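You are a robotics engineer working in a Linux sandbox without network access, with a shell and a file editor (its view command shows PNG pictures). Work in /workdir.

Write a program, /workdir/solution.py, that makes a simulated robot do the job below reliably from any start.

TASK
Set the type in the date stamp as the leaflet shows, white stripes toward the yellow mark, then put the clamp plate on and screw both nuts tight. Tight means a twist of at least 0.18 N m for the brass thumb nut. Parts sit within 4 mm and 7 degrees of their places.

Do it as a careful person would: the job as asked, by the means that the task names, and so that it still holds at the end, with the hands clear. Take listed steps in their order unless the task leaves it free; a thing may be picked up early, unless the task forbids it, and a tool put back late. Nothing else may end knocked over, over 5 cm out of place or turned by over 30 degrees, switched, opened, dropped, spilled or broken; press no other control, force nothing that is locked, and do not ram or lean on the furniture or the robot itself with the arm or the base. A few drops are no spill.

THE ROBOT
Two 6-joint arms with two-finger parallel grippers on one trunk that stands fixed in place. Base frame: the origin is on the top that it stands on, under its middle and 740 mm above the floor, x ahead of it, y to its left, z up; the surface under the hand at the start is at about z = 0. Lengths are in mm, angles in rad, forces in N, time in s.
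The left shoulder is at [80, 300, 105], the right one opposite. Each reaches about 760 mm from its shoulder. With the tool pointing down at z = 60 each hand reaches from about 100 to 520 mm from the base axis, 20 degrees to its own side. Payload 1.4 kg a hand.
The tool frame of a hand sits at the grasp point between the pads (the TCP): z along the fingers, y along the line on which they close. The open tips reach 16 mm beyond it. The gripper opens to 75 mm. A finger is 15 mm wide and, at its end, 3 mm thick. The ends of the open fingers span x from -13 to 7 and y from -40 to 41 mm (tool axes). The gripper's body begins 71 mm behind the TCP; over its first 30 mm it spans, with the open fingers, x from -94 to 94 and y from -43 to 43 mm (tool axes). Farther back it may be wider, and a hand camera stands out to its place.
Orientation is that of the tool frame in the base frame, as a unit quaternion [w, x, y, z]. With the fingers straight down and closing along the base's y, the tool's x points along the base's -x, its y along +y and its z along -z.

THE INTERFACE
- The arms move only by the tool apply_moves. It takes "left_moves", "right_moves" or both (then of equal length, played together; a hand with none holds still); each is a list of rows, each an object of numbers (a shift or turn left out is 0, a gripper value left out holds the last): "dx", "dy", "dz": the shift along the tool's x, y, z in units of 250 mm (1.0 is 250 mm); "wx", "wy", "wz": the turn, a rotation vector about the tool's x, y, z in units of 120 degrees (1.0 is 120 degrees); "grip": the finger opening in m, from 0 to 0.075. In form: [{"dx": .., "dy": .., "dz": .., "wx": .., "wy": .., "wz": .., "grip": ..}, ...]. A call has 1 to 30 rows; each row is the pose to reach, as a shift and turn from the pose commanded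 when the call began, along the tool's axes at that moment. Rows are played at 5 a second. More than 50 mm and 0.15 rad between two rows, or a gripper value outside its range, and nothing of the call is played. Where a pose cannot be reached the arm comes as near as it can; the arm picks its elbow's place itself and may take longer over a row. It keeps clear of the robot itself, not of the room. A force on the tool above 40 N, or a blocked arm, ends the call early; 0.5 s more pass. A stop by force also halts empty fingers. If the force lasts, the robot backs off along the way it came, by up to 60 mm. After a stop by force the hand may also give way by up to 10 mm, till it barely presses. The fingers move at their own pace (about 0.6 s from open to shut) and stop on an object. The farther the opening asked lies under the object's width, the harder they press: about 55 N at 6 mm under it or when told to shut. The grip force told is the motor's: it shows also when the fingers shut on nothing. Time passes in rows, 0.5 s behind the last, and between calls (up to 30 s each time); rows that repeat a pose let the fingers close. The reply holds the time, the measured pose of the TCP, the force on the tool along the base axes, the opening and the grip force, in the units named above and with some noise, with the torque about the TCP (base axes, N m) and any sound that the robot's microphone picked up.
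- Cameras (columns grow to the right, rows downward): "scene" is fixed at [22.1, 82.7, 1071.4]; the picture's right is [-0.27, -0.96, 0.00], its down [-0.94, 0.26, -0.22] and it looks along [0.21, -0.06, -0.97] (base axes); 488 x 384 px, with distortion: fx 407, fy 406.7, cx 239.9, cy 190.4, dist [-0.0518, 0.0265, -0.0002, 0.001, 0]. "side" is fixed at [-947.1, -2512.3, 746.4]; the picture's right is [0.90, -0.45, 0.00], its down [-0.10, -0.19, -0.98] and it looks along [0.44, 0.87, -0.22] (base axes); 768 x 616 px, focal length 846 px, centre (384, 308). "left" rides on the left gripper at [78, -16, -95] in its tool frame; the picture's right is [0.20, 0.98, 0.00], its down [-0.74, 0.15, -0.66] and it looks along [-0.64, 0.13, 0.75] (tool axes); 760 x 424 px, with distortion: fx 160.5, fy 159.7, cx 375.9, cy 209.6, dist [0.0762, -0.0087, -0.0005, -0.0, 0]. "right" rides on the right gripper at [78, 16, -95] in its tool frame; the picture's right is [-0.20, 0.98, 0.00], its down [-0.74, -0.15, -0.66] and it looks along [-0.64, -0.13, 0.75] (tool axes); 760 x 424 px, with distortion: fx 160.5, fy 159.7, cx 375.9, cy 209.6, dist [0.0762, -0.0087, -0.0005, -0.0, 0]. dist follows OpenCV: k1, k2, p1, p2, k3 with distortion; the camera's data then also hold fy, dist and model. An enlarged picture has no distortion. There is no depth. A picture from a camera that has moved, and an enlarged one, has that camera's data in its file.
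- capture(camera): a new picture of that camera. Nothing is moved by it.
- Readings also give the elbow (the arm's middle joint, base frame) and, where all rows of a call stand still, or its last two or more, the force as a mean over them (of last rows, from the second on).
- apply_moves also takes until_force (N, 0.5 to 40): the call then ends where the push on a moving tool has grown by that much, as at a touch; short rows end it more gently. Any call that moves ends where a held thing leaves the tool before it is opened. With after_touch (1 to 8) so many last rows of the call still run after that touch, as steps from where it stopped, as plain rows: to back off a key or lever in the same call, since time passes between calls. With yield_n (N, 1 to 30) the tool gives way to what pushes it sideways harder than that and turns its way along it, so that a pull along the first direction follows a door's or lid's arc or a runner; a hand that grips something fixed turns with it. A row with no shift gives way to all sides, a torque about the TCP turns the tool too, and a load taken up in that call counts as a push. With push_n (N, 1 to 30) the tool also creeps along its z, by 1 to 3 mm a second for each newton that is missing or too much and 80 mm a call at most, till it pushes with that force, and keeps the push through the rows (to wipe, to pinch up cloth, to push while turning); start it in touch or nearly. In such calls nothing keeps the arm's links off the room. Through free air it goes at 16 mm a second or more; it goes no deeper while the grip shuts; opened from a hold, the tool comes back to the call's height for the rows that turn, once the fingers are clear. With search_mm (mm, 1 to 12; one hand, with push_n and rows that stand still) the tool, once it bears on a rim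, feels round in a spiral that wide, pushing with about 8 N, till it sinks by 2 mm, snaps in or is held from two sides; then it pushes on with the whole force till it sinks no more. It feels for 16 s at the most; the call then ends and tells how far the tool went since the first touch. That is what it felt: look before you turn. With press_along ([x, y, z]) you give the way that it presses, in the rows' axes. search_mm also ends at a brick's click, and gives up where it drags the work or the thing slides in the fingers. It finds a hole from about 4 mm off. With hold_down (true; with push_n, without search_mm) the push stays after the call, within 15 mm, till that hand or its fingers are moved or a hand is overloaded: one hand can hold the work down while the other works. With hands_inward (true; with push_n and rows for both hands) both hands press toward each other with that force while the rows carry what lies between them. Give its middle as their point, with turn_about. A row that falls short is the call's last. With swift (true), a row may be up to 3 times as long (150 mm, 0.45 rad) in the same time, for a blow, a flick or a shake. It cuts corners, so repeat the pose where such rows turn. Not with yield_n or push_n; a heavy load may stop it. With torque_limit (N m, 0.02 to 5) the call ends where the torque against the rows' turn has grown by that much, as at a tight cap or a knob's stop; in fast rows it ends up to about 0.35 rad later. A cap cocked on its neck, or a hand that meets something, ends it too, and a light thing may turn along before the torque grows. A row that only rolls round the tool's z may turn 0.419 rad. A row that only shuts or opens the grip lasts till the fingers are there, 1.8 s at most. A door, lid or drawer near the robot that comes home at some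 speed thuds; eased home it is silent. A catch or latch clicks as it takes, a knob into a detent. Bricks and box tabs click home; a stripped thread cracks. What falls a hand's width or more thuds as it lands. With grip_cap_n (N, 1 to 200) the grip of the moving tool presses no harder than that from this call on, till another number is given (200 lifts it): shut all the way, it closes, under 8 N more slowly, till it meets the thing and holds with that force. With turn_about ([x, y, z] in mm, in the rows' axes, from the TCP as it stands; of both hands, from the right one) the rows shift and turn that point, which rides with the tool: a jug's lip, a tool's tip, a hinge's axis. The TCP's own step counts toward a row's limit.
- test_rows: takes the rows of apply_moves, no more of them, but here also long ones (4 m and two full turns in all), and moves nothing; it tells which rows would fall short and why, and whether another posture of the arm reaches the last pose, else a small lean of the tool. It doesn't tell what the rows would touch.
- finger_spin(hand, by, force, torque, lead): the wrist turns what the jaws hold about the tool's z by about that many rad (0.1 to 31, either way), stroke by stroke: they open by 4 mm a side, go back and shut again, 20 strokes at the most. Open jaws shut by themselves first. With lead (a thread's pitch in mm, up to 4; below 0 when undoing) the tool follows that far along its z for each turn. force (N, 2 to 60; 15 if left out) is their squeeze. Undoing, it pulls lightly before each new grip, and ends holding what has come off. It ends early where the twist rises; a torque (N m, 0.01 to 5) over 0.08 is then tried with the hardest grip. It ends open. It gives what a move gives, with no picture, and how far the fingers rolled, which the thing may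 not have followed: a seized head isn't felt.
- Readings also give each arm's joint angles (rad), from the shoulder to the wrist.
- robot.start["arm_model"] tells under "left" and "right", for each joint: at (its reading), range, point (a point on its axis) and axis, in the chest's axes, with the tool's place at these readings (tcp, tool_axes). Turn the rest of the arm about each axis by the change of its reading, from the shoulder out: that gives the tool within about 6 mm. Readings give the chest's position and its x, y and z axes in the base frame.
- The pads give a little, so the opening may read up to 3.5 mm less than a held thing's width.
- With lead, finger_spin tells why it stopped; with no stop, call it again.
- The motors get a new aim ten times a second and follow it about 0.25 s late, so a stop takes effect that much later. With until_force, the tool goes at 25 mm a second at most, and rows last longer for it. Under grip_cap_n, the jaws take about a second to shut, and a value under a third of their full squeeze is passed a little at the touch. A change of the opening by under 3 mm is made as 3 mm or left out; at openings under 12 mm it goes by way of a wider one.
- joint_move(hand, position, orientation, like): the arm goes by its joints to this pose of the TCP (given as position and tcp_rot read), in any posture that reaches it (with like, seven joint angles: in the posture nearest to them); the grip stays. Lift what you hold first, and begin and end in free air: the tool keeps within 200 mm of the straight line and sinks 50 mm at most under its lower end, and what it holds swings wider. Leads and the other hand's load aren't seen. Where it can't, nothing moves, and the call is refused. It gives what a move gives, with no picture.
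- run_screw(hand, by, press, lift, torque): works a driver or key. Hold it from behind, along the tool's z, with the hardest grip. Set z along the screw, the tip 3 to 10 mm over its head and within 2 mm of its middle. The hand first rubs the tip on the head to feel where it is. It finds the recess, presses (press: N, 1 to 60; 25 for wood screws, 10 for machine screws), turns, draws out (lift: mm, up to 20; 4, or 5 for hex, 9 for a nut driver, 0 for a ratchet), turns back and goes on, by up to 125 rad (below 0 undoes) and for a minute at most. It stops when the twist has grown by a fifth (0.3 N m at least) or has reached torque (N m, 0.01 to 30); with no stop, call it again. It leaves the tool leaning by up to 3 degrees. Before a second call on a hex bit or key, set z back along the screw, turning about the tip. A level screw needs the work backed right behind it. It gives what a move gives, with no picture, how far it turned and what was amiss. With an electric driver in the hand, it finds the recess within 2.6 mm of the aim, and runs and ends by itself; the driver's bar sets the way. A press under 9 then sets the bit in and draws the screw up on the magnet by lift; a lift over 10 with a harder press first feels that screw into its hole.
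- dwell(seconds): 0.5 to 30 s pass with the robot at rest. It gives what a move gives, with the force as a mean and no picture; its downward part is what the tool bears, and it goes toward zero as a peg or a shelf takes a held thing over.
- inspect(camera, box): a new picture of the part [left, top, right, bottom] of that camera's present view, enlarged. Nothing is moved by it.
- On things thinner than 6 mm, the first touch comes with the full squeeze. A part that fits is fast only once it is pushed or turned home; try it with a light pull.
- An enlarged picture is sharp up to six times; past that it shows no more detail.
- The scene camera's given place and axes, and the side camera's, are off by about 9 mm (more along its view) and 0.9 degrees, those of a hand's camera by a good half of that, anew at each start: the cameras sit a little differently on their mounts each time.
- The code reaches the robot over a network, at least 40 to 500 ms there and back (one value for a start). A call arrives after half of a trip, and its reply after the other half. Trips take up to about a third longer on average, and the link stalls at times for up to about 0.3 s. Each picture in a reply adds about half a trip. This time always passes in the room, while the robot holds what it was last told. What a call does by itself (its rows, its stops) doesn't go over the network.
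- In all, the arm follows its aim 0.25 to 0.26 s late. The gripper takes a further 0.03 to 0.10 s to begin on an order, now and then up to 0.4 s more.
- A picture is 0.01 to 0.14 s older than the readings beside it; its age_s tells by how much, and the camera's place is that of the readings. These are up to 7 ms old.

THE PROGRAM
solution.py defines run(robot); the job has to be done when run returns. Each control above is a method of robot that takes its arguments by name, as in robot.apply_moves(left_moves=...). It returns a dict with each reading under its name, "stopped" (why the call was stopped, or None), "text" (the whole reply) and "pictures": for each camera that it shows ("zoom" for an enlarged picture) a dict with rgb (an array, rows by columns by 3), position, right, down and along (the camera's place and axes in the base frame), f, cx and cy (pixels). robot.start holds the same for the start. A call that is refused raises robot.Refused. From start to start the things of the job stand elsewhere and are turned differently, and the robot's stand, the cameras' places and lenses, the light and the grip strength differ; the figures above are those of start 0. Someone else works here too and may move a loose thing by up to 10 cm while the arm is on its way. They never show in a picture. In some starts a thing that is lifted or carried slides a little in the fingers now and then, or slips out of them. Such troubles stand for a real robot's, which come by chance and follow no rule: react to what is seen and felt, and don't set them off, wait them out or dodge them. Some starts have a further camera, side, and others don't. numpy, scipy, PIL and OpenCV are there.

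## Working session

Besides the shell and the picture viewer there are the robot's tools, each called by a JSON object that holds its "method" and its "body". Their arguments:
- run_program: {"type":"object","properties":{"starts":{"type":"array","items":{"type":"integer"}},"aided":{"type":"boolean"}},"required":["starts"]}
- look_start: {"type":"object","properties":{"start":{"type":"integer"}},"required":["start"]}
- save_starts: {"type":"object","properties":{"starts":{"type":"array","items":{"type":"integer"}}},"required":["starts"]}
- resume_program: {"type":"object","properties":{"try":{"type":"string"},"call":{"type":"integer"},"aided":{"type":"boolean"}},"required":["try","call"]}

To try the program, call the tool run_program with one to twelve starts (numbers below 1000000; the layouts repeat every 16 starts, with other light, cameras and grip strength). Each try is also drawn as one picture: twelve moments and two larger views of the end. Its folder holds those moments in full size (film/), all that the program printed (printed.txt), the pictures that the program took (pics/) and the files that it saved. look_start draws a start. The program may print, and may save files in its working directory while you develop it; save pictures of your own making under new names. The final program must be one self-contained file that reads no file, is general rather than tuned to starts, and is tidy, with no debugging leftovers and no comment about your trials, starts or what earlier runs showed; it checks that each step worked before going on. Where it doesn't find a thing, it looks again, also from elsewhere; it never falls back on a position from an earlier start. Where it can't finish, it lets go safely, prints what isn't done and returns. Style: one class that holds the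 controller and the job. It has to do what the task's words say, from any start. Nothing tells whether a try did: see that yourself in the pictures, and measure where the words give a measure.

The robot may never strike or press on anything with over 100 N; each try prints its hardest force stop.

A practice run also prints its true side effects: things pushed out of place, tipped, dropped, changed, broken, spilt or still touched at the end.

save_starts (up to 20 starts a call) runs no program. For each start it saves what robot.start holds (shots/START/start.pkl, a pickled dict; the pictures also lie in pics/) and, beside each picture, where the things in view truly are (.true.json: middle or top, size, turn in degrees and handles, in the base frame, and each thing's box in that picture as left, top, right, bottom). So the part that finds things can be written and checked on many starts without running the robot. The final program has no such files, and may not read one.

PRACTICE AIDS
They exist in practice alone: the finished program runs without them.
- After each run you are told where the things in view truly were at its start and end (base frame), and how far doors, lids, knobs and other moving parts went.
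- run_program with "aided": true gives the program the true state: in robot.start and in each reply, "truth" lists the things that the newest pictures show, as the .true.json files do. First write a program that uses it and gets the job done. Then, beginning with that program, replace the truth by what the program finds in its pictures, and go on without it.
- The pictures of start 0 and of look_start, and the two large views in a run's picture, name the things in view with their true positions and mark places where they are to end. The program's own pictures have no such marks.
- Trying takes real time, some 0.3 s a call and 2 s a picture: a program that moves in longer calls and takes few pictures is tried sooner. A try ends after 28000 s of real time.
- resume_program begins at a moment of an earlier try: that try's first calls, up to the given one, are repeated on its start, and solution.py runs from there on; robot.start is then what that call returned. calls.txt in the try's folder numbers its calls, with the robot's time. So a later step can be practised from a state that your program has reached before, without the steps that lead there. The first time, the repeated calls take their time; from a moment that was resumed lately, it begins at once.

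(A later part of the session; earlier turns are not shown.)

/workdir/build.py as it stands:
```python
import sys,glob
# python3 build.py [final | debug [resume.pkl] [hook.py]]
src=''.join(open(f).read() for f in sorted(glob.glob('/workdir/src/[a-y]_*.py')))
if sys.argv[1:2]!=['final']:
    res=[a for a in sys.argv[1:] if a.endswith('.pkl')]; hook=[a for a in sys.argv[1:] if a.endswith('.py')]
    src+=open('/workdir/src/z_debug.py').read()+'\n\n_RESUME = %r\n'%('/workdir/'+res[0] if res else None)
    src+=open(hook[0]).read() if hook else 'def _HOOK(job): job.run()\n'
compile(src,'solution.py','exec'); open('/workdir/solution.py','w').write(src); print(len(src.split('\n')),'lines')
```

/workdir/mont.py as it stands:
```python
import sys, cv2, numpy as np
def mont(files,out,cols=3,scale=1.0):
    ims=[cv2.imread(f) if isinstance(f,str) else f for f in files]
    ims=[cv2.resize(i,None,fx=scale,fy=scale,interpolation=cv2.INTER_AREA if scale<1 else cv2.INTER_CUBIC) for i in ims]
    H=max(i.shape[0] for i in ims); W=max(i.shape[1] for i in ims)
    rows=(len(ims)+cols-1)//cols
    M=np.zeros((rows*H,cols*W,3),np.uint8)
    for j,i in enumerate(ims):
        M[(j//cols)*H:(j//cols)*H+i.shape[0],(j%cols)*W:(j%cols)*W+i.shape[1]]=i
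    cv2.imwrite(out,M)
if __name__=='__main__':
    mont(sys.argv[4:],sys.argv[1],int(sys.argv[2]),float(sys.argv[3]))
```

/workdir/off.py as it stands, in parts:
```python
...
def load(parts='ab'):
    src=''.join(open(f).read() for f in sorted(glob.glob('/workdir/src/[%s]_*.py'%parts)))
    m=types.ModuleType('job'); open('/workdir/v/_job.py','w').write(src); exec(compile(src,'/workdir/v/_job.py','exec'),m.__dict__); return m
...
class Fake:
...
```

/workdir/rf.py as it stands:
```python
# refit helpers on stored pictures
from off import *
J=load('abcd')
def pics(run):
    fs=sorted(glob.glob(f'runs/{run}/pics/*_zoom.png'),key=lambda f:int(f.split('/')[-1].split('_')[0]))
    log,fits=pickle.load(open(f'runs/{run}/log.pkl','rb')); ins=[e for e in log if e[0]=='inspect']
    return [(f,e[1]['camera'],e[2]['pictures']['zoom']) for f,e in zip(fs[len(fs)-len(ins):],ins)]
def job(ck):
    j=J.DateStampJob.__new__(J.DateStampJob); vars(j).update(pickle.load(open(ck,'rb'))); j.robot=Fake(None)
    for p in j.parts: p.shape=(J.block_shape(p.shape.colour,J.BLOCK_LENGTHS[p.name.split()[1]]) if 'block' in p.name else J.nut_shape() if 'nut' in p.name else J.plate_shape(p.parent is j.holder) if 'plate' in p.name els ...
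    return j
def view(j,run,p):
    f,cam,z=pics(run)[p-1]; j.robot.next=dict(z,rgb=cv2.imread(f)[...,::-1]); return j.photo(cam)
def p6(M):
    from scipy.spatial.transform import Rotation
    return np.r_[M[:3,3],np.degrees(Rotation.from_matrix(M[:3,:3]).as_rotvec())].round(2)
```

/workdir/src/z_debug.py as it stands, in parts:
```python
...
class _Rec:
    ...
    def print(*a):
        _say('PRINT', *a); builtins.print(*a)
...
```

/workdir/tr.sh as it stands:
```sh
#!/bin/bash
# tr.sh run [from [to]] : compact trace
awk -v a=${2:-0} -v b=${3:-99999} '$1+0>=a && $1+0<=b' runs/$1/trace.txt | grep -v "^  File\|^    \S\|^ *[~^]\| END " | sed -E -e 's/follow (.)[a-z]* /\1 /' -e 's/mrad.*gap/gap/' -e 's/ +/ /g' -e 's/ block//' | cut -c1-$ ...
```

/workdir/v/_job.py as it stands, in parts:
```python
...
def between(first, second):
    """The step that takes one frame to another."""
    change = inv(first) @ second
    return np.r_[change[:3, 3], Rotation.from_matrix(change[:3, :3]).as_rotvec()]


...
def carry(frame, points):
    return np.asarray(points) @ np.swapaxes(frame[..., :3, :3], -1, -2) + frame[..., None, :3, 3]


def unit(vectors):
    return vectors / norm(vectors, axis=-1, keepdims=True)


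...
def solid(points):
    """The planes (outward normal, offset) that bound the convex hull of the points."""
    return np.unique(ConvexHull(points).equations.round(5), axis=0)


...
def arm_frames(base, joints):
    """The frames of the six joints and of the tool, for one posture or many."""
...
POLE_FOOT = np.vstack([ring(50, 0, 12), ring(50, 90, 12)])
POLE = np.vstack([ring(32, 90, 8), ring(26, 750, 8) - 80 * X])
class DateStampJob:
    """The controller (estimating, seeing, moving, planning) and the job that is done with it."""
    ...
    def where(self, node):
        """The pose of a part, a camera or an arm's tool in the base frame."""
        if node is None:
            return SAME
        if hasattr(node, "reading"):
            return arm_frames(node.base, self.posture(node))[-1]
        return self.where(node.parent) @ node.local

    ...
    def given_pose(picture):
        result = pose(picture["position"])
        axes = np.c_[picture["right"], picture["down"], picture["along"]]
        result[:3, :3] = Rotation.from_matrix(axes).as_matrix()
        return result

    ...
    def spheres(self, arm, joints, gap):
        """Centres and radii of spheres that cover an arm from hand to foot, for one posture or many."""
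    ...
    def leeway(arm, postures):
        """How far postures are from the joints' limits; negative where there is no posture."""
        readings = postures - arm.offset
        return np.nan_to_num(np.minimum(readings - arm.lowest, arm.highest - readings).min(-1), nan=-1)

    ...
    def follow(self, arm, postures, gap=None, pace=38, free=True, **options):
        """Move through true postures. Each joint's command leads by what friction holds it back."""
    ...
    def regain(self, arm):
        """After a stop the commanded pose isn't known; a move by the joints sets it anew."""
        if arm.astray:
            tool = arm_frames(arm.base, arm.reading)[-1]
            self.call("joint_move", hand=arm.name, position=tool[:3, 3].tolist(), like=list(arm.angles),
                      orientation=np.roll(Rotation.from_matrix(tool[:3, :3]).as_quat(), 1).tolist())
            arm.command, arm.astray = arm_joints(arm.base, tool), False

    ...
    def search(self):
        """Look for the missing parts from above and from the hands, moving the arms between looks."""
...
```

```bash
cd /workdir && ls shots/*/pics/*side.png | tr '\n' ' '; cat > t15.py <<'E'
from off import *
from mont import mont
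J=load('abcd')
ims=[]
for i in map(int,sys.argv[1:]):
    s=pickle.load(open(f'shots/{i}/start.pkl','rb')); j=J.DateStampJob(Fake(s)); p=s['pictures']['side']
    cam=j.given_pose(p); im=p['rgb'][...,::-1].copy(); k=5
    def px(P): c=J.carry(np.linalg.inv(cam),P); return c[:,:2]/c[:,2:]*p['f']+[p['cx'],p['cy']],p['f']/c[:,2]
    c=px(np.array([[60,0,450.]]))[0][0]; half=np.array([110,150])*px(np.array([[60,0,450.]]))[1][0]/0.3; k=420/half[1]
    M=np.array([[k,0,-k*(c[0]-half[0])],[0,k,-k*(c[1]-half[1])]]); im=cv2.warpAffine(im,M,(int(2*half[0]*k),840),flags=cv2.INTER_CUBIC)
    T=lambda q:((q-c+half)*k).astype(int)
    for P in (J.POLE,J.POLE_FOOT): cv2.polylines(im,[cv2.convexHull(T(px(P)[0]))],True,(0,255,0),1)
    for a in j.arms:
        C,R=j.spheres(a,a.reading,75); q,sc=px(C)
        for qq,r in list(zip(T(q),R*sc*k))[-19:]: cv2.circle(im,tuple(map(int,qq)),int(r),(0,0,255),1)
    ims.append(im); print(p['position'])
mont(ims,'v/m.png',len(ims),1)
E
```

```text
shots/0/pics/000_side.png shots/1/pics/000_side.png shots/10/pics/000_side.png shots/11/pics/000_side.png shots/12/pics/000_side.png shots/13/pics/000_side.png shots/14/pics/000_side.png shots/15/pics/000_side.png shots/2/pics/000_side.png shots/3/pics/000_side.png shots/4/pics/000_side.png shots/5/pics/000_side.png shots/6/pics/000_side.png shots/7/pics/000_side.png shots/8/pics/000_side.png shots/9/pics/000_side.png 
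```

```bash
cd /workdir && python3 t15.py 0 7
```

```text
[ -947.1 -2512.3   746.4]
[-298.8  345.6  699.8]
```

View /workdir/v/m.png

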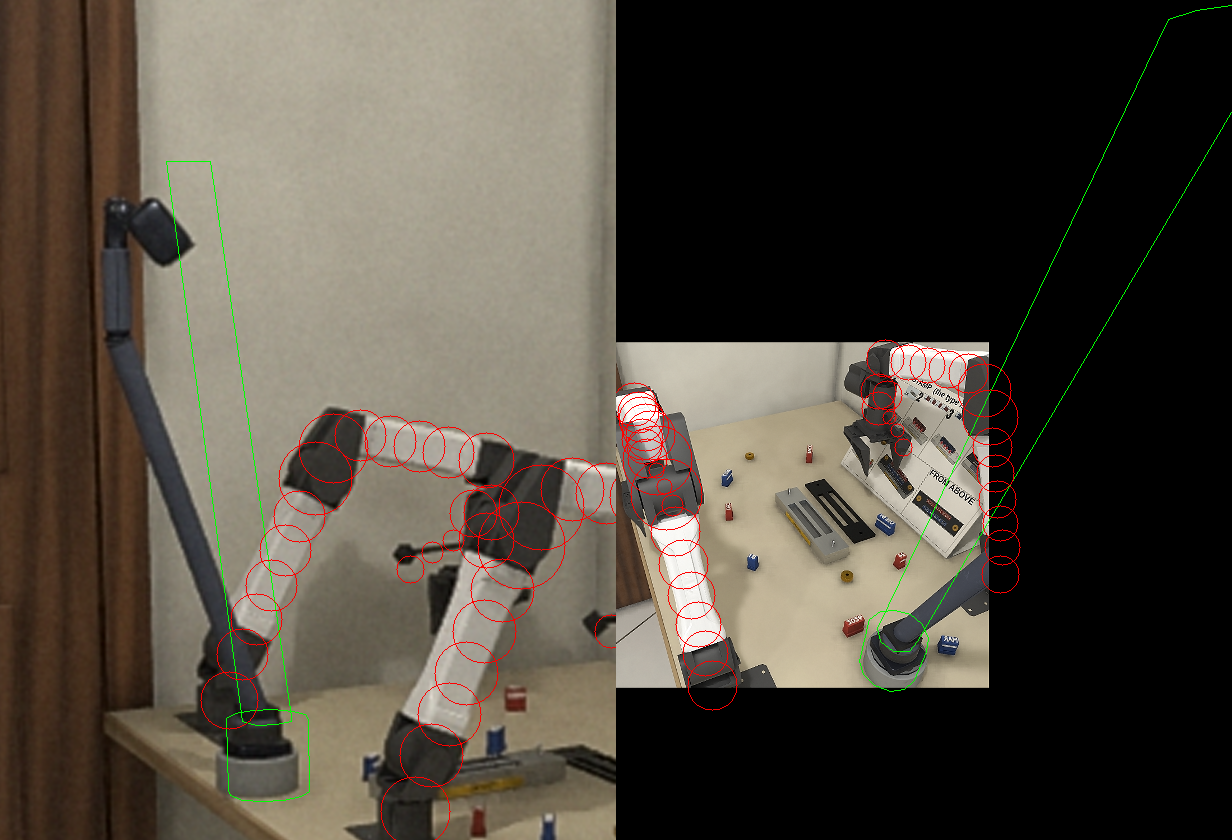

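```bash
cd /workdir && ls hooks; cat > hooks/h20.py <<'E'
def _HOOK(job):
    out = []
    rng = np.random.default_rng(1)
    planes = [solid(POLE), solid(POLE_FOOT)]
    def dist(arm, q):
        c, r = job.spheres(arm, q, 75)
        return np.min([(np.concatenate([c, np.ones(c.shape[:-1] + (1,))], -1) @ p.T).max(-1) - r for p in planes], 0).min(-1)
    for arm in job.arms[::-1]:
        job.regain(arm)
        T0 = arm_frames(arm.base, arm.command)[-1]
        n = 0
        while n < 110:
            q = rng.uniform((0.7, -0.6, -0.6, 0.3, -0.5, -1.9), (2.3, 0.6, 1.0, 1.5, 0.5, 1.9)) * (-arm.side, 1, 1, 1, 1, 1)
            d = rng.normal(size=6) * (1, 1, 1, 0, 0, 0)
            path = q + np.linspace(0, 0.25, 30)[:, None] * unit(d)
            T = arm_frames(arm.base, path)[-1]
            ds = dist(arm, path)
            if not (35 < ds[0] < 50 and ds[-1] < -15 and T[:, 2, 3].min() > 40 and T[:, 2, 2].max() < -0.6 and job.leeway(arm, path).min() > 0.05):
                continue
            steps = np.array([between(T0, t) for t in T]) / np.repeat([250, np.radians(120)], 3)
            rows = [dict(zip(("dx", "dy", "dz", "wx", "wy", "wz"), s)) for s in steps.tolist()]
            try:
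                r = job.robot._r.test_rows(**{arm.name + "_moves": rows})
            except job.robot.Refused as e:
                out.append((arm.name, path, 'REFUSED ' + str(e))); n += 1; continue
            out.append((arm.name, path, r['text'])); n += 1
    _pk.dump(out, open('probe.pkl', 'wb'))
E
python3 build.py debug hooks/h20.py
```

```text
h1.py
h2.py
h3.py
h4.py
h5.py
h6.py
h7.py
h8.py
1981 lines
```

{"method": "run_program", "body": {"starts": [0]}}

```text
start 0: the program ran to its end; ended at 224 s after 222 calls; force stops 0; side effects: none; picture: runs/028_start0/film.png
truly, at the start (base frame, mm): type holder middle [228.0, -118.0, 24.0], turned 6.0 degrees; red word block middle [346.0, 195.0, 17.0], turned -168.0 degrees; red day block middle [154.0, -296.0, 17.0], turned -116.0 degrees; red month block middle [467.0, 222.0, 17.0], turned -11.0 degrees; red year block middle [442.0, -394.0, 17.0], turned 132.0 degrees; blue word block middle [388.0, -358.0, 17.0], turned 81.0 degrees; blue day block middle [137.0, -32.0, 17.0], turned 34.0 degrees; blue month block middle [208.0, -363.0, 17.0], turned -119.0 degrees; blue year block middle [339.0, 28.0, 17.0], turned -135.0 degrees; clamp plate middle [427.0, -133.0, 4.0], turned -85.0 degrees; brass thumb nut middle [239.0, -22.0, 7.0], turned 37.0 degrees; brass thumb nut middle [299.0, -377.0, 7.0], turned 62.0 degrees; date stamp leaflet middle [603.0, -245.0, 133.0], turned -89.0 degrees
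truly, at the end (base frame, mm): type holder middle [228.0, -118.0, 24.0], turned 6.0 degrees; red word block middle [346.0, 195.0, 17.0], turned -168.0 degrees; red day block middle [154.0, -296.0, 17.0], turned -116.0 degrees; red month block middle [467.0, 222.0, 17.0], turned -11.0 degrees; red year block middle [442.0, -394.0, 17.0], turned 132.0 degrees; blue word block middle [388.0, -358.0, 17.0], turned 81.0 degrees; blue day block middle [137.0, -32.0, 17.0], turned 34.0 degrees; blue month block middle [208.0, -363.0, 17.0], turned -119.0 degrees; blue year block middle [339.0, 28.0, 17.0], turned -135.0 degrees; clamp plate middle [427.0, -133.0, 4.0], turned -85.0 degrees; brass thumb nut middle [239.0, -22.0, 7.0], turned 37.0 degrees; brass thumb nut middle [299.0, -377.0, 7.0], turned 62.0 degrees; date stamp leaflet middle [603.0, -245.0, 133.0], turned -89.0 degrees
sim 109 s, wall 463 s, 2 calls
```

```bash
cd /workdir && python3 - <<'E'
import pickle,re
o=pickle.load(open('runs/028_start0/probe.pkl','rb'))
for k in (0,1,2,3,120): print(o[k][2][:330].replace('\n',' | '))
E
```

```text
right hand would fall short: row 1, 2, 3, 4, 5, 6, 7, 8, 9, 10, 11, 12, 13, 14, 15, 16, 17, 18, 19, 20, 21, 22, 23, 24, 25, 26, 27, 28, 29, 30 (row 1: joint 4 at its end (1 is at the shoulder); short by 562.0 mm and 2.304 rad; no clear posture reaches the last pose from here; it does with the tool turned by [-0.122, 0.14, 0.175]
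right hand would fall short: row 1, 2, 3, 4, 5, 6, 7, 8, 9, 10, 11, 12, 13, 14, 15, 16, 17, 18, 19, 20, 21, 22, 23, 24, 25, 26, 27, 28, 29, 30 (row 1: joint 6 at its end (1 is at the shoulder); short by 331.0 mm and 1.292 rad; no clear posture reaches the last pose from here)
every row is in reach
every row is in reach
every row is in reach
```

```bash
cd /workdir && cat > t16.py <<'E'
from rf import *
import re,collections
j=job('runs/027_start55/ck_348.pkl')
o=pickle.load(open(sys.argv[1],'rb')); planes=[J.solid(J.POLE),J.solid(J.POLE_FOOT)]
cnt=collections.Counter(); free=[]
for name,path,text in o:
    arm=j.arms[name=='right']; c,r=j.spheres(arm,path,75)
    D=np.array([(np.concatenate([c,np.ones(c.shape[:-1]+(1,))],-1)@p.T).max(-1)-r for p in planes]); d=D.min((0,2))
    m=re.search(r'\(row (\d+): ([^;]*);',text)
    if not m: cnt['free']+=1; k=d.argmin(); s=D[:,k].min(0).argmin(); free.append((round(d[k]),s,*c[k,s].round())); continue
    k=int(m.group(1))-1; cnt[(k>0,m.group(2)[:30])]+=1
    if k>0 and 'body' in m.group(2):
        w,s=np.unravel_index(D[:,k].argmin(),D[:,k].shape); print(name,'row',k,'d %.0f..%.0f'%(d[k-1],d[k]),'pole' if w==0 else 'foot','sphere',s,c[k,s].round(),r[s],path[k])
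print(cnt); print(np.array(sorted(free))[:25].astype(int).tolist())
E
python3 t16.py runs/028_start0/probe.pkl
```

```text
right row 26 d -23..-25 pole sphere 43 [ 10.  15. 172.] 20.0 [ 1.66  0.24 -0.01  0.77 -0.23  0.2 ]
right row 29 d -21..-23 pole sphere 8 [  5.  -0. 161.] 7.0 [ 1.53 -0.    0.2   1.13  0.08  1.9 ]
right row 28 d -12..-14 pole sphere 43 [ 28.  18. 114.] 20.0 [ 1.4   0.26  0.28  0.65 -0.1   0.7 ]
right row 19 d -15..-18 foot sphere 0 [31.  9. 67.] 1.5 [1.31 0.48 0.01 1.33 0.37 1.53]
right row 24 d -12..-14 foot sphere 35 [56. 11. 93.] 23.0 [ 1.54  0.57  0.08  1.47 -0.33 -0.91]
right row 16 d 9..6 pole sphere 14 [-51. -30. 176.] 14.0 [ 2.15 -0.2   0.5   0.79  0.04 -0.35]
right row 28 d -12..-14 foot sphere 8 [40.  9. 82.] 7.0 [1.36 0.05 0.51 0.74 0.22 1.82]
right row 28 d -13..-15 foot sphere 27 [37. 15. 77.] 7.0 [ 1.64  0.51 -0.09  1.36 -0.21 -0.48]
right row 8 d 22..20 pole sphere 34 [-70. -51. 205.] 23.0 [ 2.13 -0.29  0.61  0.65  0.21  1.07]
right row 28 d -13..-15 foot sphere 21 [ 34. -10.  71.] 2.7 [ 1.46  0.4   0.03  1.32  0.17 -0.31]
right row 27 d -12..-14 pole sphere 35 [ 26. -17. 158.] 23.0 [ 1.58 -0.11  0.61  0.65 -0.07 -1.26]
right row 2 d 37..35 pole sphere 14 [-100.  -27.  321.] 14.0 [ 2.28 -0.18 -0.01  1.15  0.06 -0.76]
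right row 25 d -12..-15 foot sphere 21 [32. 20. 78.] 2.7 [ 1.62  0.45 -0.12  1.31  0.18 -1.23]
right row 28 d -28..-30 pole sphere 30 [ -7.   8. 191.] 11.0 [ 1.59  0.05  0.13  1.11  0.2  -0.59]
left row 29 d -16..-18 pole sphere 35 [ 17. -21. 182.] 23.0 [-1.53  0.18  0.25  1.28 -0.37  1.59]
left row 28 d -31..-33 pole sphere 43 [ -4. -12. 209.] 20.0 [-1.45  0.03  0.16  1.23  0.27 -1.42]
left row 25 d -13..-14 pole sphere 34 [ 24.  10. 194.] 23.0 [-1.51 -0.11  0.53  0.64 -0.33  1.5 ]
left row 10 d 21..19 pole sphere 35 [-74.  50. 237.] 23.0 [-2.21 -0.41  0.71  0.42  0.04 -0.79]
left row 28 d -16..-17 pole sphere 15 [ 14.   4. 184.] 14.0 [-1.53 -0.3   0.65  0.55 -0.09  0.01]
left row 25 d -14..-15 pole sphere 43 [  5. -31. 153.] 20.0 [-1.41 -0.18  0.77  0.33  0.2  -1.5 ]
left row 21 d -13..-14 pole sphere 16 [  6. -25. 159.] 14.0 [-1.7   0.34 -0.07  1.28  0.26  1.12]
left row 18 d 5..3 foot sphere 0 [ 48. -22.  44.] 1.5 [-1.17  0.54  0.12  1.45 -0.48 -1.09]
left row 13 d 15..13 pole sphere 16 [-57.  43. 231.] 14.0 [-2.08 -0.34  0.44  1.17  0.05 -1.52]
left row 25 d -12..-14 pole sphere 45 [ 38.   1. 207.] 34.0 [-1.64  0.06  0.55  0.3   0.12  0.58]
left row 27 d -13..-16 pole sphere 43 [  5. -31. 150.] 20.0 [-1.47 -0.07  0.5   0.63  0.4  -1.3 ]
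left row 27 d -26..-29 pole sphere 43 [  8. -11. 167.] 20.0 [-1.7   0.29 -0.03  0.79  0.22 -0.08]
left row 27 d -12..-14 foot sphere 25 [ 11. -40.  83.] 7.0 [-1.57  0.58 -0.22  1.42  0.05 -1.85]
left row 21 d -10..-13 pole sphere 16 [ 23.  -9. 145.] 14.0 [-1.63  0.2   0.16  1.16  0.24  0.84]
left row 26 d -21..-24 pole sphere 16 [  3.  -0. 228.] 14.0 [-1.62  0.09 -0.02  1.25 -0.03  1.16]
left row 29 d -21..-22 pole sphere 34 [-43. -27. 383.] 23.0 [-1.72  0.03 -0.28  1.03 -0.26  1.23]
left row 14 d 9..6 pole sphere 34 [-65.  34. 227.] 23.0 [-2.14 -0.08  0.32  1.21  0.11 -1.58]
left row 27 d -18..-20 foot sphere 44 [ 68.   9. 101.] 40.0 [-1.54  0.56  0.44  1.44  0.32  0.44]
left row 27 d -20..-21 pole sphere 43 [-12. -29. 149.] 20.0 [-1.47  0.02  0.45  0.96  0.22 -1.64]
left row 26 d -17..-19 pole sphere 43 [ 21. -12. 142.] 20.0 [-1.48  0.3   0.05  1.12  0.46 -0.94]
Counter({'free': 82, (False, "the arm would meet the robot's"): 53, (True, "the arm would meet the robot's"): 34, (False, 'joint 4 at its end (1 is at th'): 27, (False, 'joint 6 at its end (1 is at th'): 15, (True, 'joint 4 at its end (1 is at th'): 4, (False, 'the arm would meet the other a'): 2, (True, 'joint 6 at its end (1 is at th'): 2, (True, 'the arm would meet the other a'): 1})
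[[-34, 50, -3, 3, 372], [-34, 50, 0, -3, 350], [-33, 43, 4, -5, 179], [-32, 31, -26, -4, 374], [-31, 46, -12, -11, 466], [-31, 46, -7, 8, 440], [-31, 49, -1, -3, 381], [-30, 11, -20, 4, 319], [-30, 35, -18, -8, 390], [-30, 46, 8, 21, 292], [-29, 43, -7, 13, 268], [-29, 50, 3, -5, 358], [-28, 34, -13, -2, 386], [-28, 43, -22, 20, 305], [-28, 44, 2, 0, 422], [-28, 45, -12, 20, 413], [-27, 43, -3, 1, 293], [-27, 49, -1, -21, 355], [-27, 49, 0, -23, 342], [-27, 50, -3, 2, 420], [-26, 43, -16, 23, 254], [-26, 43, 14, -2, 175], [-26, 44, -10, -21, 460], [-26, 46, 4, 2, 414], [-26, 50, -5, 17, 401]]
```

```bash
cd /workdir && cat > hooks/h21.py <<'E'
def _HOOK(job):
    arm = job.arms[1]; job.regain(arm)
    P = np.array([[0.1, 0.0, -0.35, 1.3, 0, 0], [0.13, -0.45, -0.41, 1.4, 0.03, -0.25], [0.5, -0.35, -0.17, 1.4, 0.08, -0.58], [0.98, -0.22, 0.13, 1.41, 0.13, -1.01],
                  [1.51, -0.08, 0.47, 1.43, 0.2, -1.5], [1.69, -0.15, 0.54, 1.36, 0.09, -1.53], [1.76, -0.17, 0.56, 1.33, 0.04, -1.55], [1.86, -0.2, 0.61, 1.3, -0.01, -1.56]])
    for q in P:
        try: job.follow(arm, [q], 30)
        except RuntimeError as e: print(e); break
    for name in job.robot.start['pictures']:
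        job.robot.capture(camera=name)
    print(arm.reading, list(job.robot.start['pictures']))
E
python3 build.py debug hooks/h21.py
```

```text
1964 lines
```

{"method": "run_program", "body": {"starts": [7]}}

```text
start 7: the program ran to its end; ended at 16 s after 13 calls; force stops 0; side effects: none; picture: runs/029_start7/film.png
truly, at the start (base frame, mm): type holder middle [383.0, -32.0, 24.0], turned -178.0 degrees; red word block middle [651.0, -168.0, 17.0], turned 151.0 degrees; red day block middle [194.0, -153.0, 17.0], turned -83.0 degrees; red month block middle [497.0, 130.0, 17.0], turned 163.0 degrees; red year block middle [91.0, 24.0, 17.0], turned 91.0 degrees; blue word block middle [304.0, -192.0, 17.0], turned -168.0 degrees; blue day block middle [317.0, 137.0, 17.0], turned 40.0 degrees; blue month block middle [-11.0, -107.0, 17.0], turned -124.0 degrees; blue year block middle [634.0, 89.0, 17.0], turned -45.0 degrees; clamp plate middle [414.0, -128.0, 4.0], turned -179.0 degrees; brass thumb nut middle [722.0, -10.0, 7.0], turned -40.0 degrees; brass thumb nut middle [206.0, -30.0, 7.0], turned 167.0 degrees; date stamp leaflet middle [382.0, -342.0, 133.0], turned -177.0 degrees
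truly, at the end (base frame, mm): type holder middle [383.0, -32.0, 24.0], turned -178.0 degrees; red word block middle [651.0, -168.0, 17.0], turned 151.0 degrees; red day block middle [194.0, -153.0, 17.0], turned -83.0 degrees; red month block middle [497.0, 130.0, 17.0], turned 163.0 degrees; red year block middle [91.0, 24.0, 17.0], turned 91.0 degrees; blue word block middle [304.0, -192.0, 17.0], turned -168.0 degrees; blue day block middle [317.0, 137.0, 17.0], turned 40.0 degrees; blue month block middle [-11.0, -107.0, 17.0], turned -124.0 degrees; blue year block middle [634.0, 89.0, 17.0], turned -45.0 degrees; clamp plate middle [414.0, -128.0, 4.0], turned -179.0 degrees; brass thumb nut middle [722.0, -10.0, 7.0], turned -40.0 degrees; brass thumb nut middle [206.0, -30.0, 7.0], turned 167.0 degrees; date stamp leaflet middle [382.0, -342.0, 133.0], turned -177.0 degrees
[ 1.87 -0.2   0.61  1.3  -0.01 -1.56] ['scene', 'right', 'left', 'side']
sim 15 s, wall 18 s, 13 calls
```

```bash
cd /workdir && ls runs/027_start55/pics | head -8; grep -h leant runs/029_start7/trace.txt; ls runs/029_start7/pics | tail -8; python3 mont.py v/m.png 3 1 runs/027_start55/pics/000_scene.png runs/029_start7/pics/000_scene.png $(ls runs/029_start7/pics/*scene.png | tail -1)
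```

```text
000_left.json
000_left.png
000_right.json
000_right.png
000_scene.json
000_scene.png
000_side.json
000_side.png
012_scene.json
012_scene.png
013_right.json
013_right.png
014_left.json
014_left.png
015_side.json
015_side.png
```

View /workdir/v/m.png

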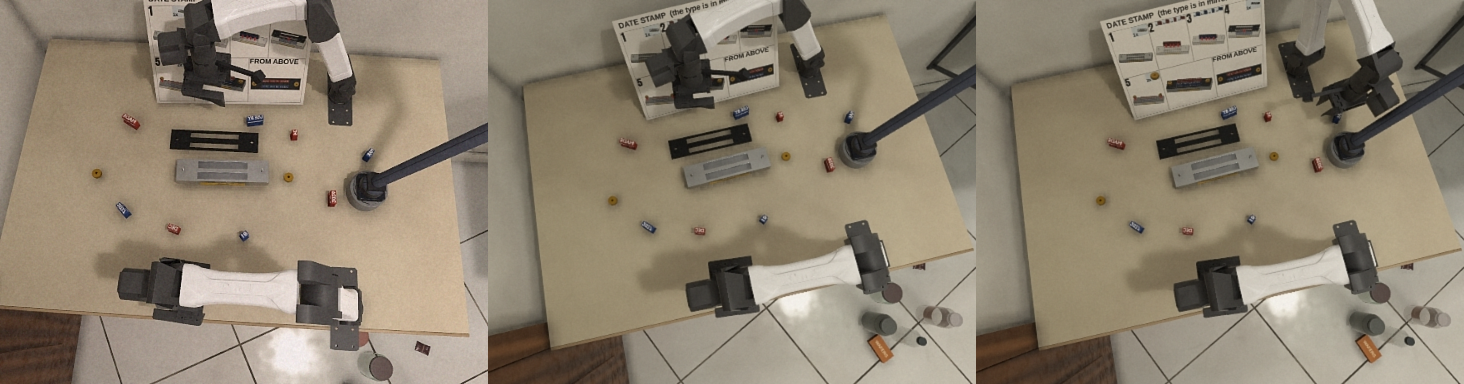

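```bash
cd /workdir && python3 mont.py v/m.png 3 0.7 runs/027_start55/pics/000_side.png runs/029_start7/pics/000_side.png runs/029_start7/pics/015_side.png; grep -o '"position": \[[^]]*\]' runs/027_start55/pics/000_s*.json runs/029_start7/pics/000_s*.json; python3 -c "
import json
for r in ('027_start55','029_start7'):
  for c in ('scene','side'): print(r,c,json.load(open(f'runs/{r}/pics/000_{c}.json'))['position'])"
```

```text
runs/027_start55/pics/000_scene.json:"position": [330.8, 347.9, 1017.3]
runs/027_start55/pics/000_side.json:"position": [-608.9, 496.5, 812.3]
runs/029_start7/pics/000_scene.json:"position": [445.4, 273.9, 1034.4]
runs/029_start7/pics/000_side.json:"position": [-298.8, 345.6, 699.8]
027_start55 scene [330.8, 347.9, 1017.3]
027_start55 side [-608.9, 496.5, 812.3]
029_start7 scene [445.4, 273.9, 1034.4]
029_start7 side [-298.8, 345.6, 699.8]
```

View /workdir/v/m.png

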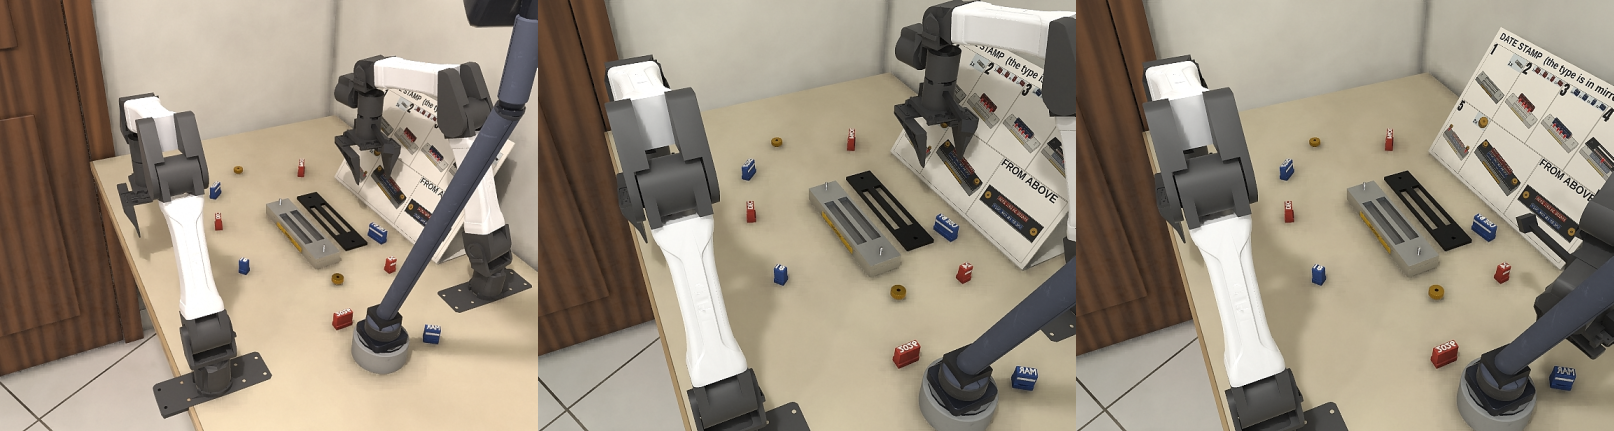

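{"method": "run_program", "body": {"starts": [55]}}

```text
start 55: the program ran to its end; ended at 14 s after 13 calls; force stops 0; side effects: none; picture: runs/030_start55/film.png
truly, at the start (base frame, mm): type holder middle [383.0, -32.0, 24.0], turned -178.0 degrees; red word block middle [651.0, -168.0, 17.0], turned 151.0 degrees; red day block middle [194.0, -153.0, 17.0], turned -83.0 degrees; red month block middle [497.0, 130.0, 17.0], turned 163.0 degrees; red year block middle [91.0, 24.0, 17.0], turned 91.0 degrees; blue word block middle [304.0, -192.0, 17.0], turned -168.0 degrees; blue day block middle [317.0, 137.0, 17.0], turned 40.0 degrees; blue month block middle [-11.0, -107.0, 17.0], turned -124.0 degrees; blue year block middle [634.0, 89.0, 17.0], turned -45.0 degrees; clamp plate middle [414.0, -128.0, 4.0], turned -179.0 degrees; brass thumb nut middle [722.0, -10.0, 7.0], turned -40.0 degrees; brass thumb nut middle [206.0, -30.0, 7.0], turned 167.0 degrees; date stamp leaflet middle [383.0, -343.0, 133.0], turned -177.0 degrees
truly, at the end (base frame, mm): type holder middle [383.0, -32.0, 24.0], turned -178.0 degrees; red word block middle [651.0, -168.0, 17.0], turned 151.0 degrees; red day block middle [194.0, -153.0, 17.0], turned -83.0 degrees; red month block middle [497.0, 130.0, 17.0], turned 163.0 degrees; red year block middle [91.0, 24.0, 17.0], turned 91.0 degrees; blue word block middle [304.0, -192.0, 17.0], turned -168.0 degrees; blue day block middle [317.0, 137.0, 17.0], turned 40.0 degrees; blue month block middle [-11.0, -107.0, 17.0], turned -124.0 degrees; blue year block middle [634.0, 89.0, 17.0], turned -45.0 degrees; clamp plate middle [414.0, -128.0, 4.0], turned -179.0 degrees; brass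 thumb nut middle [722.0, -10.0, 7.0], turned -40.0 degrees; brass thumb nut middle [206.0, -30.0, 7.0], turned 167.0 degrees; date stamp leaflet middle [383.0, -343.0, 133.0], turned -177.0 degrees
[ 1.85 -0.2   0.62  1.29 -0.01 -1.57] ['scene', 'right', 'left', 'side']
sim 14 s, wall 17 s, 13 calls
```

```bash
cd /workdir && grep -c leant runs/030_start55/trace.txt; python3 - <<'E'
import pickle
log,_=pickle.load(open('runs/027_start55/log.pkl','rb'))
for n,kw,r in log[350:352]: print(n,r['text'][r['text'].find('left_joint'):].replace('\n',' | '))
log,_=pickle.load(open('runs/030_start55/log.pkl','rb'))
for n,kw,r in log[7:9]: print(n,r['text'][r['text'].find('right_pos'):].replace('\n',' | '))
E
grep -l "robot's body" runs/*/trace.txt
```

```text
0
apply_moves left_joint angles: [-0.003, -0.358, 0.0, 1.902, 1.241, 1.559, 0.073] | left_elbow: [-12.0, 299.9, 352.1] | right_position: [60.0, -109.4, 86.8] | right_tcp_rot: [0.079, 0.993, 0.085, -0.014] | right_contact_force: [2.9, 3.6, 1.1] | right_moment: [-0.02, 0.0, -0.01] | right_finger_gap: 30.2 | right_gripper_force: 0.1 | right_joint angles: [1.765, -0.166, 0.0, 2.135, 1.326, 1.527, -1.55] | right_elbow: [65.0, -323.0, 365.1] | right hand out of reach, approached as far as the arm can: row 13 (row 13: the arm would meet the robot's body; short by 7.0 mm and 0.105 rad) | right joints allow a turn about the tool's z of: [0.0, -0.349] | the right forearm leant on something, up to 6 N | chest position: [0.1, -0.1, 104.9] | chest axes: [[1.0, 0.0, 0.0], [0.0, 1.0, 0.0], [0.0, 0.0, 1.0]]
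joint_move left_joint angles: [-0.003, -0.358, 0.0, 1.902, 1.241, 1.559, 0.073] | left_elbow: [-12.0, 299.9, 352.1] | right_position: [60.1, -109.5, 86.7] | right_tcp_rot: [0.08, 0.993, 0.084, -0.014] | right_contact_force: [1.2, 0.1, 0.1] | right_moment: [0.01, 0.0, 0.04] | right_finger_gap: 30.2 | right_gripper_force: 0.1 | right_joint angles: [1.763, -0.166, 0.0, 2.135, 1.328, 1.525, -1.55] | right_elbow: [64.2, -323.1, 365.2] | the right forearm leant on something, up to 5 N | chest position: [0.1, -0.1, 104.9] | chest axes: [[1.0, 0.0, 0.0], [0.0, 1.0, 0.0], [0.0, 0.0, 1.0]]
apply_moves right_position: [60.9, -107.9, 88.1] | right_tcp_rot: [0.074, 0.994, 0.081, -0.013] | right_contact_force: [1.2, 3.6, 1.7] | right_moment: [-0.05, 0.07, -0.01] | right_finger_gap: 30.4 | right_gripper_force: 0.1 | right_joint angles: [1.759, -0.173, 0.0, 2.133, 1.325, 1.527, -1.548] | right_elbow: [65.0, -325.0, 365.1] | right joints allow a turn about the tool's z of: [3.84, -0.349] | chest position: [0.1, -0.1, 104.9] | chest axes: [[1.0, 0.0, 0.0], [0.0, 1.0, 0.0], [0.0, 0.0, 1.0]]
apply_moves right_position: [52.6, -111.9, 82.8] | right_tcp_rot: [0.066, 0.988, 0.139, 0.013] | right_contact_force: [-0.6, 3.6, 2.3] | right_moment: [-0.09, 0.02, -0.06] | right_finger_gap: 30.4 | right_gripper_force: 0.1 | right_joint angles: [1.852, -0.204, 0.0, 2.185, 1.295, 1.576, -1.567] | right_elbow: [69.1, -332.1, 364.0] | right joints allow a turn about the tool's z of: [0.0, -0.349] | chest position: [0.1, -0.1, 104.9] | chest axes: [[1.0, 0.0, 0.0], [0.0, 1.0, 0.0], [0.0, 0.0, 1.0]]
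runs/027_start55/trace.txt
runs/027_start61/trace.txt
```

```bash
cd /workdir && cat > t17.py <<'E'
from rf import *
import re
from scipy.optimize import minimize
j=job('runs/027_start55/ck_348.pkl')
o=pickle.load(open('runs/028_start0/probe.pkl','rb')); hit=[];free=[]
for name,path,text in o:
    arm=j.arms[name=='right']; c,r=j.spheres(arm,path,75); m=re.search(r'\(row (\d+): ([^;]*);',text)
    if not m: free.append(c[-1]); continue
    k=int(m.group(1))-1
    if k>0 and 'body' in m.group(2): hit.append((c[k]+c[k-1])/2)
hit,free=np.array(hit),np.array(free)
def dist(p,c,parts=False):
    a=np.array([p[0],0,90]); b=np.array([p[1],0,550]); t=np.clip((c-a)@(b-a)/((b-a)@(b-a)),0,1); d=np.linalg.norm(c-a-t[...,None]*(b-a),axis=-1)-p[2]-r
    f=np.hypot(np.maximum(np.linalg.norm(c[...,:2],axis=-1)-p[3],0),np.maximum(c[...,2]-p[4],0))-r
    f=np.where((f==-r),-r-np.minimum(p[3]-np.linalg.norm(c[...,:2],axis=-1),p[4]-c[...,2]),f)
    return np.minimum(d,f) if parts else np.minimum(d,f).min(-1)
cost=lambda p:np.abs(dist(p,hit)).sum()+np.maximum(-dist(p,free),0).sum()*.5
p=min((minimize(cost,[0,x,20,40,80],method='Powell') for x in(-120,-150,-190)),key=lambda r:r.fun).x; print(p,cost(p))
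D=dist(p,hit,True)
print([(round(d.min()),int(d.argmin())) for d in D]); D=dist(p,free,True); print(sorted((round(d.min()),int(d.argmin())) for d in D)[:14])
c,r=j.spheres(j.arms[1],np.array([1.86,-.2,.61,1.3,0,-1.56]),30); d=dist(p,c,True); print(d.min(),d.argmin(),c[d.argmin()]); print(c[44:].round())
E
python3 t17.py; W=150 ./tr.sh 027_start61 128 136 | cut -c1-170
```

```text
[  -4.03 -147.59   22.73   36.19   79.35] 169.87722070713397
[(-1, 43), (-1, 2), (0, 43), (-4, 0), (3, 35), (0, 14), (0, 8), (-2, 27), (14, 34), (-2, 21), (7, 35), (0, 14), (-1, 33), (-4, 30), (6, 24), (-4, 43), (11, 16), (10, 35), (4, 8), (0, 43), (4, 16), (17, 0), (8, 16), (6, 14), (-1, 43), (-6, 43), (0, 25), (7, 16), (12, 16), (7, 16), (-6, 34), (0, 44), (-11, 43), (0, 43)]
[(-8, 43), (-4, 43), (-2, 43), (-2, 43), (0, 43), (1, 14), (1, 43), (2, 35), (2, 43), (4, 43), (5, 12), (5, 14), (6, 45), (7, 35)]
44.49662496998398 44 [ -0.98 -95.06 246.76]
[[  -1.  -95.  247.]
 [   7. -122.  251.]
 [  -2.  -93.  321.]
 [  49. -264.  399.]
 [  38. -225.  381.]
 [  26. -185.  363.]
 [  14. -146.  345.]
 [  61. -305.  390.]
 [  69. -329.  355.]
 [  66. -319.  301.]
 [  63. -309.  252.]
 [  60. -300.  203.]
 [  57. -290.  154.]
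 [  54. -281.  105.]
 [  60. -300.   43.]]
 128 p86 102.1 grip left 22.9 23.1
 129 p86 103.6 l [273.5 155.4 89.9] err [-0. 0.6 1.6] gap 23.1 F [-0.7, 0.4, -3.0] M -0.01
 130 p87 103.6 fit holder left sup 0.96 share 0.76 surp 0.4 [ 0.2 -0.5 0.3 -0. -0.1 -0.1]
 130 p87 103.6 holder left True [ 265.7 166.5 0.5 -0.1 -0. -135. ]
 131 p88 103.6 fit red day left sup 0.78 share 0.48 surp 3.1 [-1.1 0.4 -0.9 1.2 -0.3 0.5]
 131 p88 103.6 look left red day True [ 8.1 15.2 19.2 1.1 -0.4 0.5] facing 1.0
 131 p88 103.6 miss red day [-0.89 0.16 -0.84 1.08 -0.35 0.51]
 131 p88 103.6 INSTALL red month call 131 offsets [array([-0.8, -0.5, -0.3, -1.3, 3. , -3.2]), array([-0.1, 0.5, -0.6, -0.6, -1.6, -2.1])]
 131 p88 103.6 plan red month ('left', array([ 5., -0., 31., -180., 0., 0.]), 14)
 131 p88 103.6 > pick red month
 132 p88 109.0 l [204.2 366.3 73.3] err [ 0.9 -0.1 0.3] gap 30.1 F [2.3, 0.2, 0.9] M -0.07
 133 p89 109.0 fit red month left sup 0.98 share 1.00 surp 1.4 [-0.1 -0.2 -0.2 -0.6 -0.2 -2.3]
 133 p89 109.0 fit red month left sup 0.56 share 1.00 surp 0.5 [-2.8 0.1 -0.9 0.8 0. 0.1]
 133 p89 109.0 fit red month left sup 0.57 share 1.00 surp 0.5 [ 2.8 -0.2 -0.9 -0.8 -0. 0.1]
 133 p89 109.0 identify red [208. 368. 12.] red month [ 207.4 366.6 -0. -0.2 0.3 -167.4] 1.0
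 133 p89 109.0 look left red month True [ 207.4 366.6 -0. -0.2 0.3 -167.4] facing 1.0
 134 p89 110.5 REPLY apply_moves ["left hand out of reach, approached as far as the arm can: row 2 (row 2: the arm would meet the robot's body; short 
 134 p89 110.5 PRINT Trouble: the left arm stopped short (None).
 134 p89 110.5 > recover left
 135 p89 111.5 grip left 36.1 36.0
 136 p89 112.8 l [202.9 365.1 88.7] err [ 0.2 -0.5 -1.3] gap 36.0 F [0.2, -0.9, -1.9] M 0.01
```

```bash
cd /workdir && cat > t18.py <<'E'
from off import *
from mont import mont
J=load('abcd')
L=[]
for i in range(16):
    s=pickle.load(open(f'shots/{i}/start.pkl','rb')); j=J.DateStampJob(Fake(s)); p=s['pictures']['side']; cam=j.given_pose(p)
    for a in j.arms:
        F=J.arm_frames(a.base,a.reading); w=F[4][:3,3]; c=J.carry(np.linalg.inv(cam),[w])[0]; q=c[:2]/c[2]*p['f']+[p['cx'],p['cy']]
        ray=J.unit(w-cam[:3,3]); side=abs(ray@F[3][:3,1])
        if (q>60).all() and (q<np.array([700,500])).all(): L.append((side**4*p['f']/c[2],i,a.name))
ims=[]
for _,i,n in sorted(L)[::-1][:3]:
    s=pickle.load(open(f'shots/{i}/start.pkl','rb')); j=J.DateStampJob(Fake(s)); p=s['pictures']['side']; cam=j.given_pose(p); a=j.arms[n=='right']
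    def px(P): c=J.carry(np.linalg.inv(cam),P); return c[:,:2]/c[:,2:]*p['f']+[p['cx'],p['cy']],p['f']/c[:,2]
    w=J.arm_frames(a.base,a.reading)[4][:3,3]+(-30,0,-40); c,sc=px(w[None]); k=1.5/sc[0]; c=c[0]
    M=np.array([[k,0,250-k*c[0]],[0,k,300-k*c[1]]]); im=cv2.warpAffine(p['rgb'][...,::-1],M,(500,600),flags=cv2.INTER_CUBIC)
    im=(255*(im/255.)**.7).astype(np.uint8)
    C,R=j.spheres(a,a.reading,75); q,sc=px(C)
    for qq,r in list(zip((q-c)*k+(250,300),R*sc*k))[34:]: cv2.circle(im,tuple(map(int,qq)),int(r),(0,0,255),1)
    ims.append(im); print(i,n,cam[:3,3])
mont(ims,'v/m.png',3,1)
E
python3 t18.py
```

```text
1 left [-257.8 -933.8  756.5]
11 left [  25.7 -451.7  811.3]
5 left [-386.6 -917.5  775. ]
```

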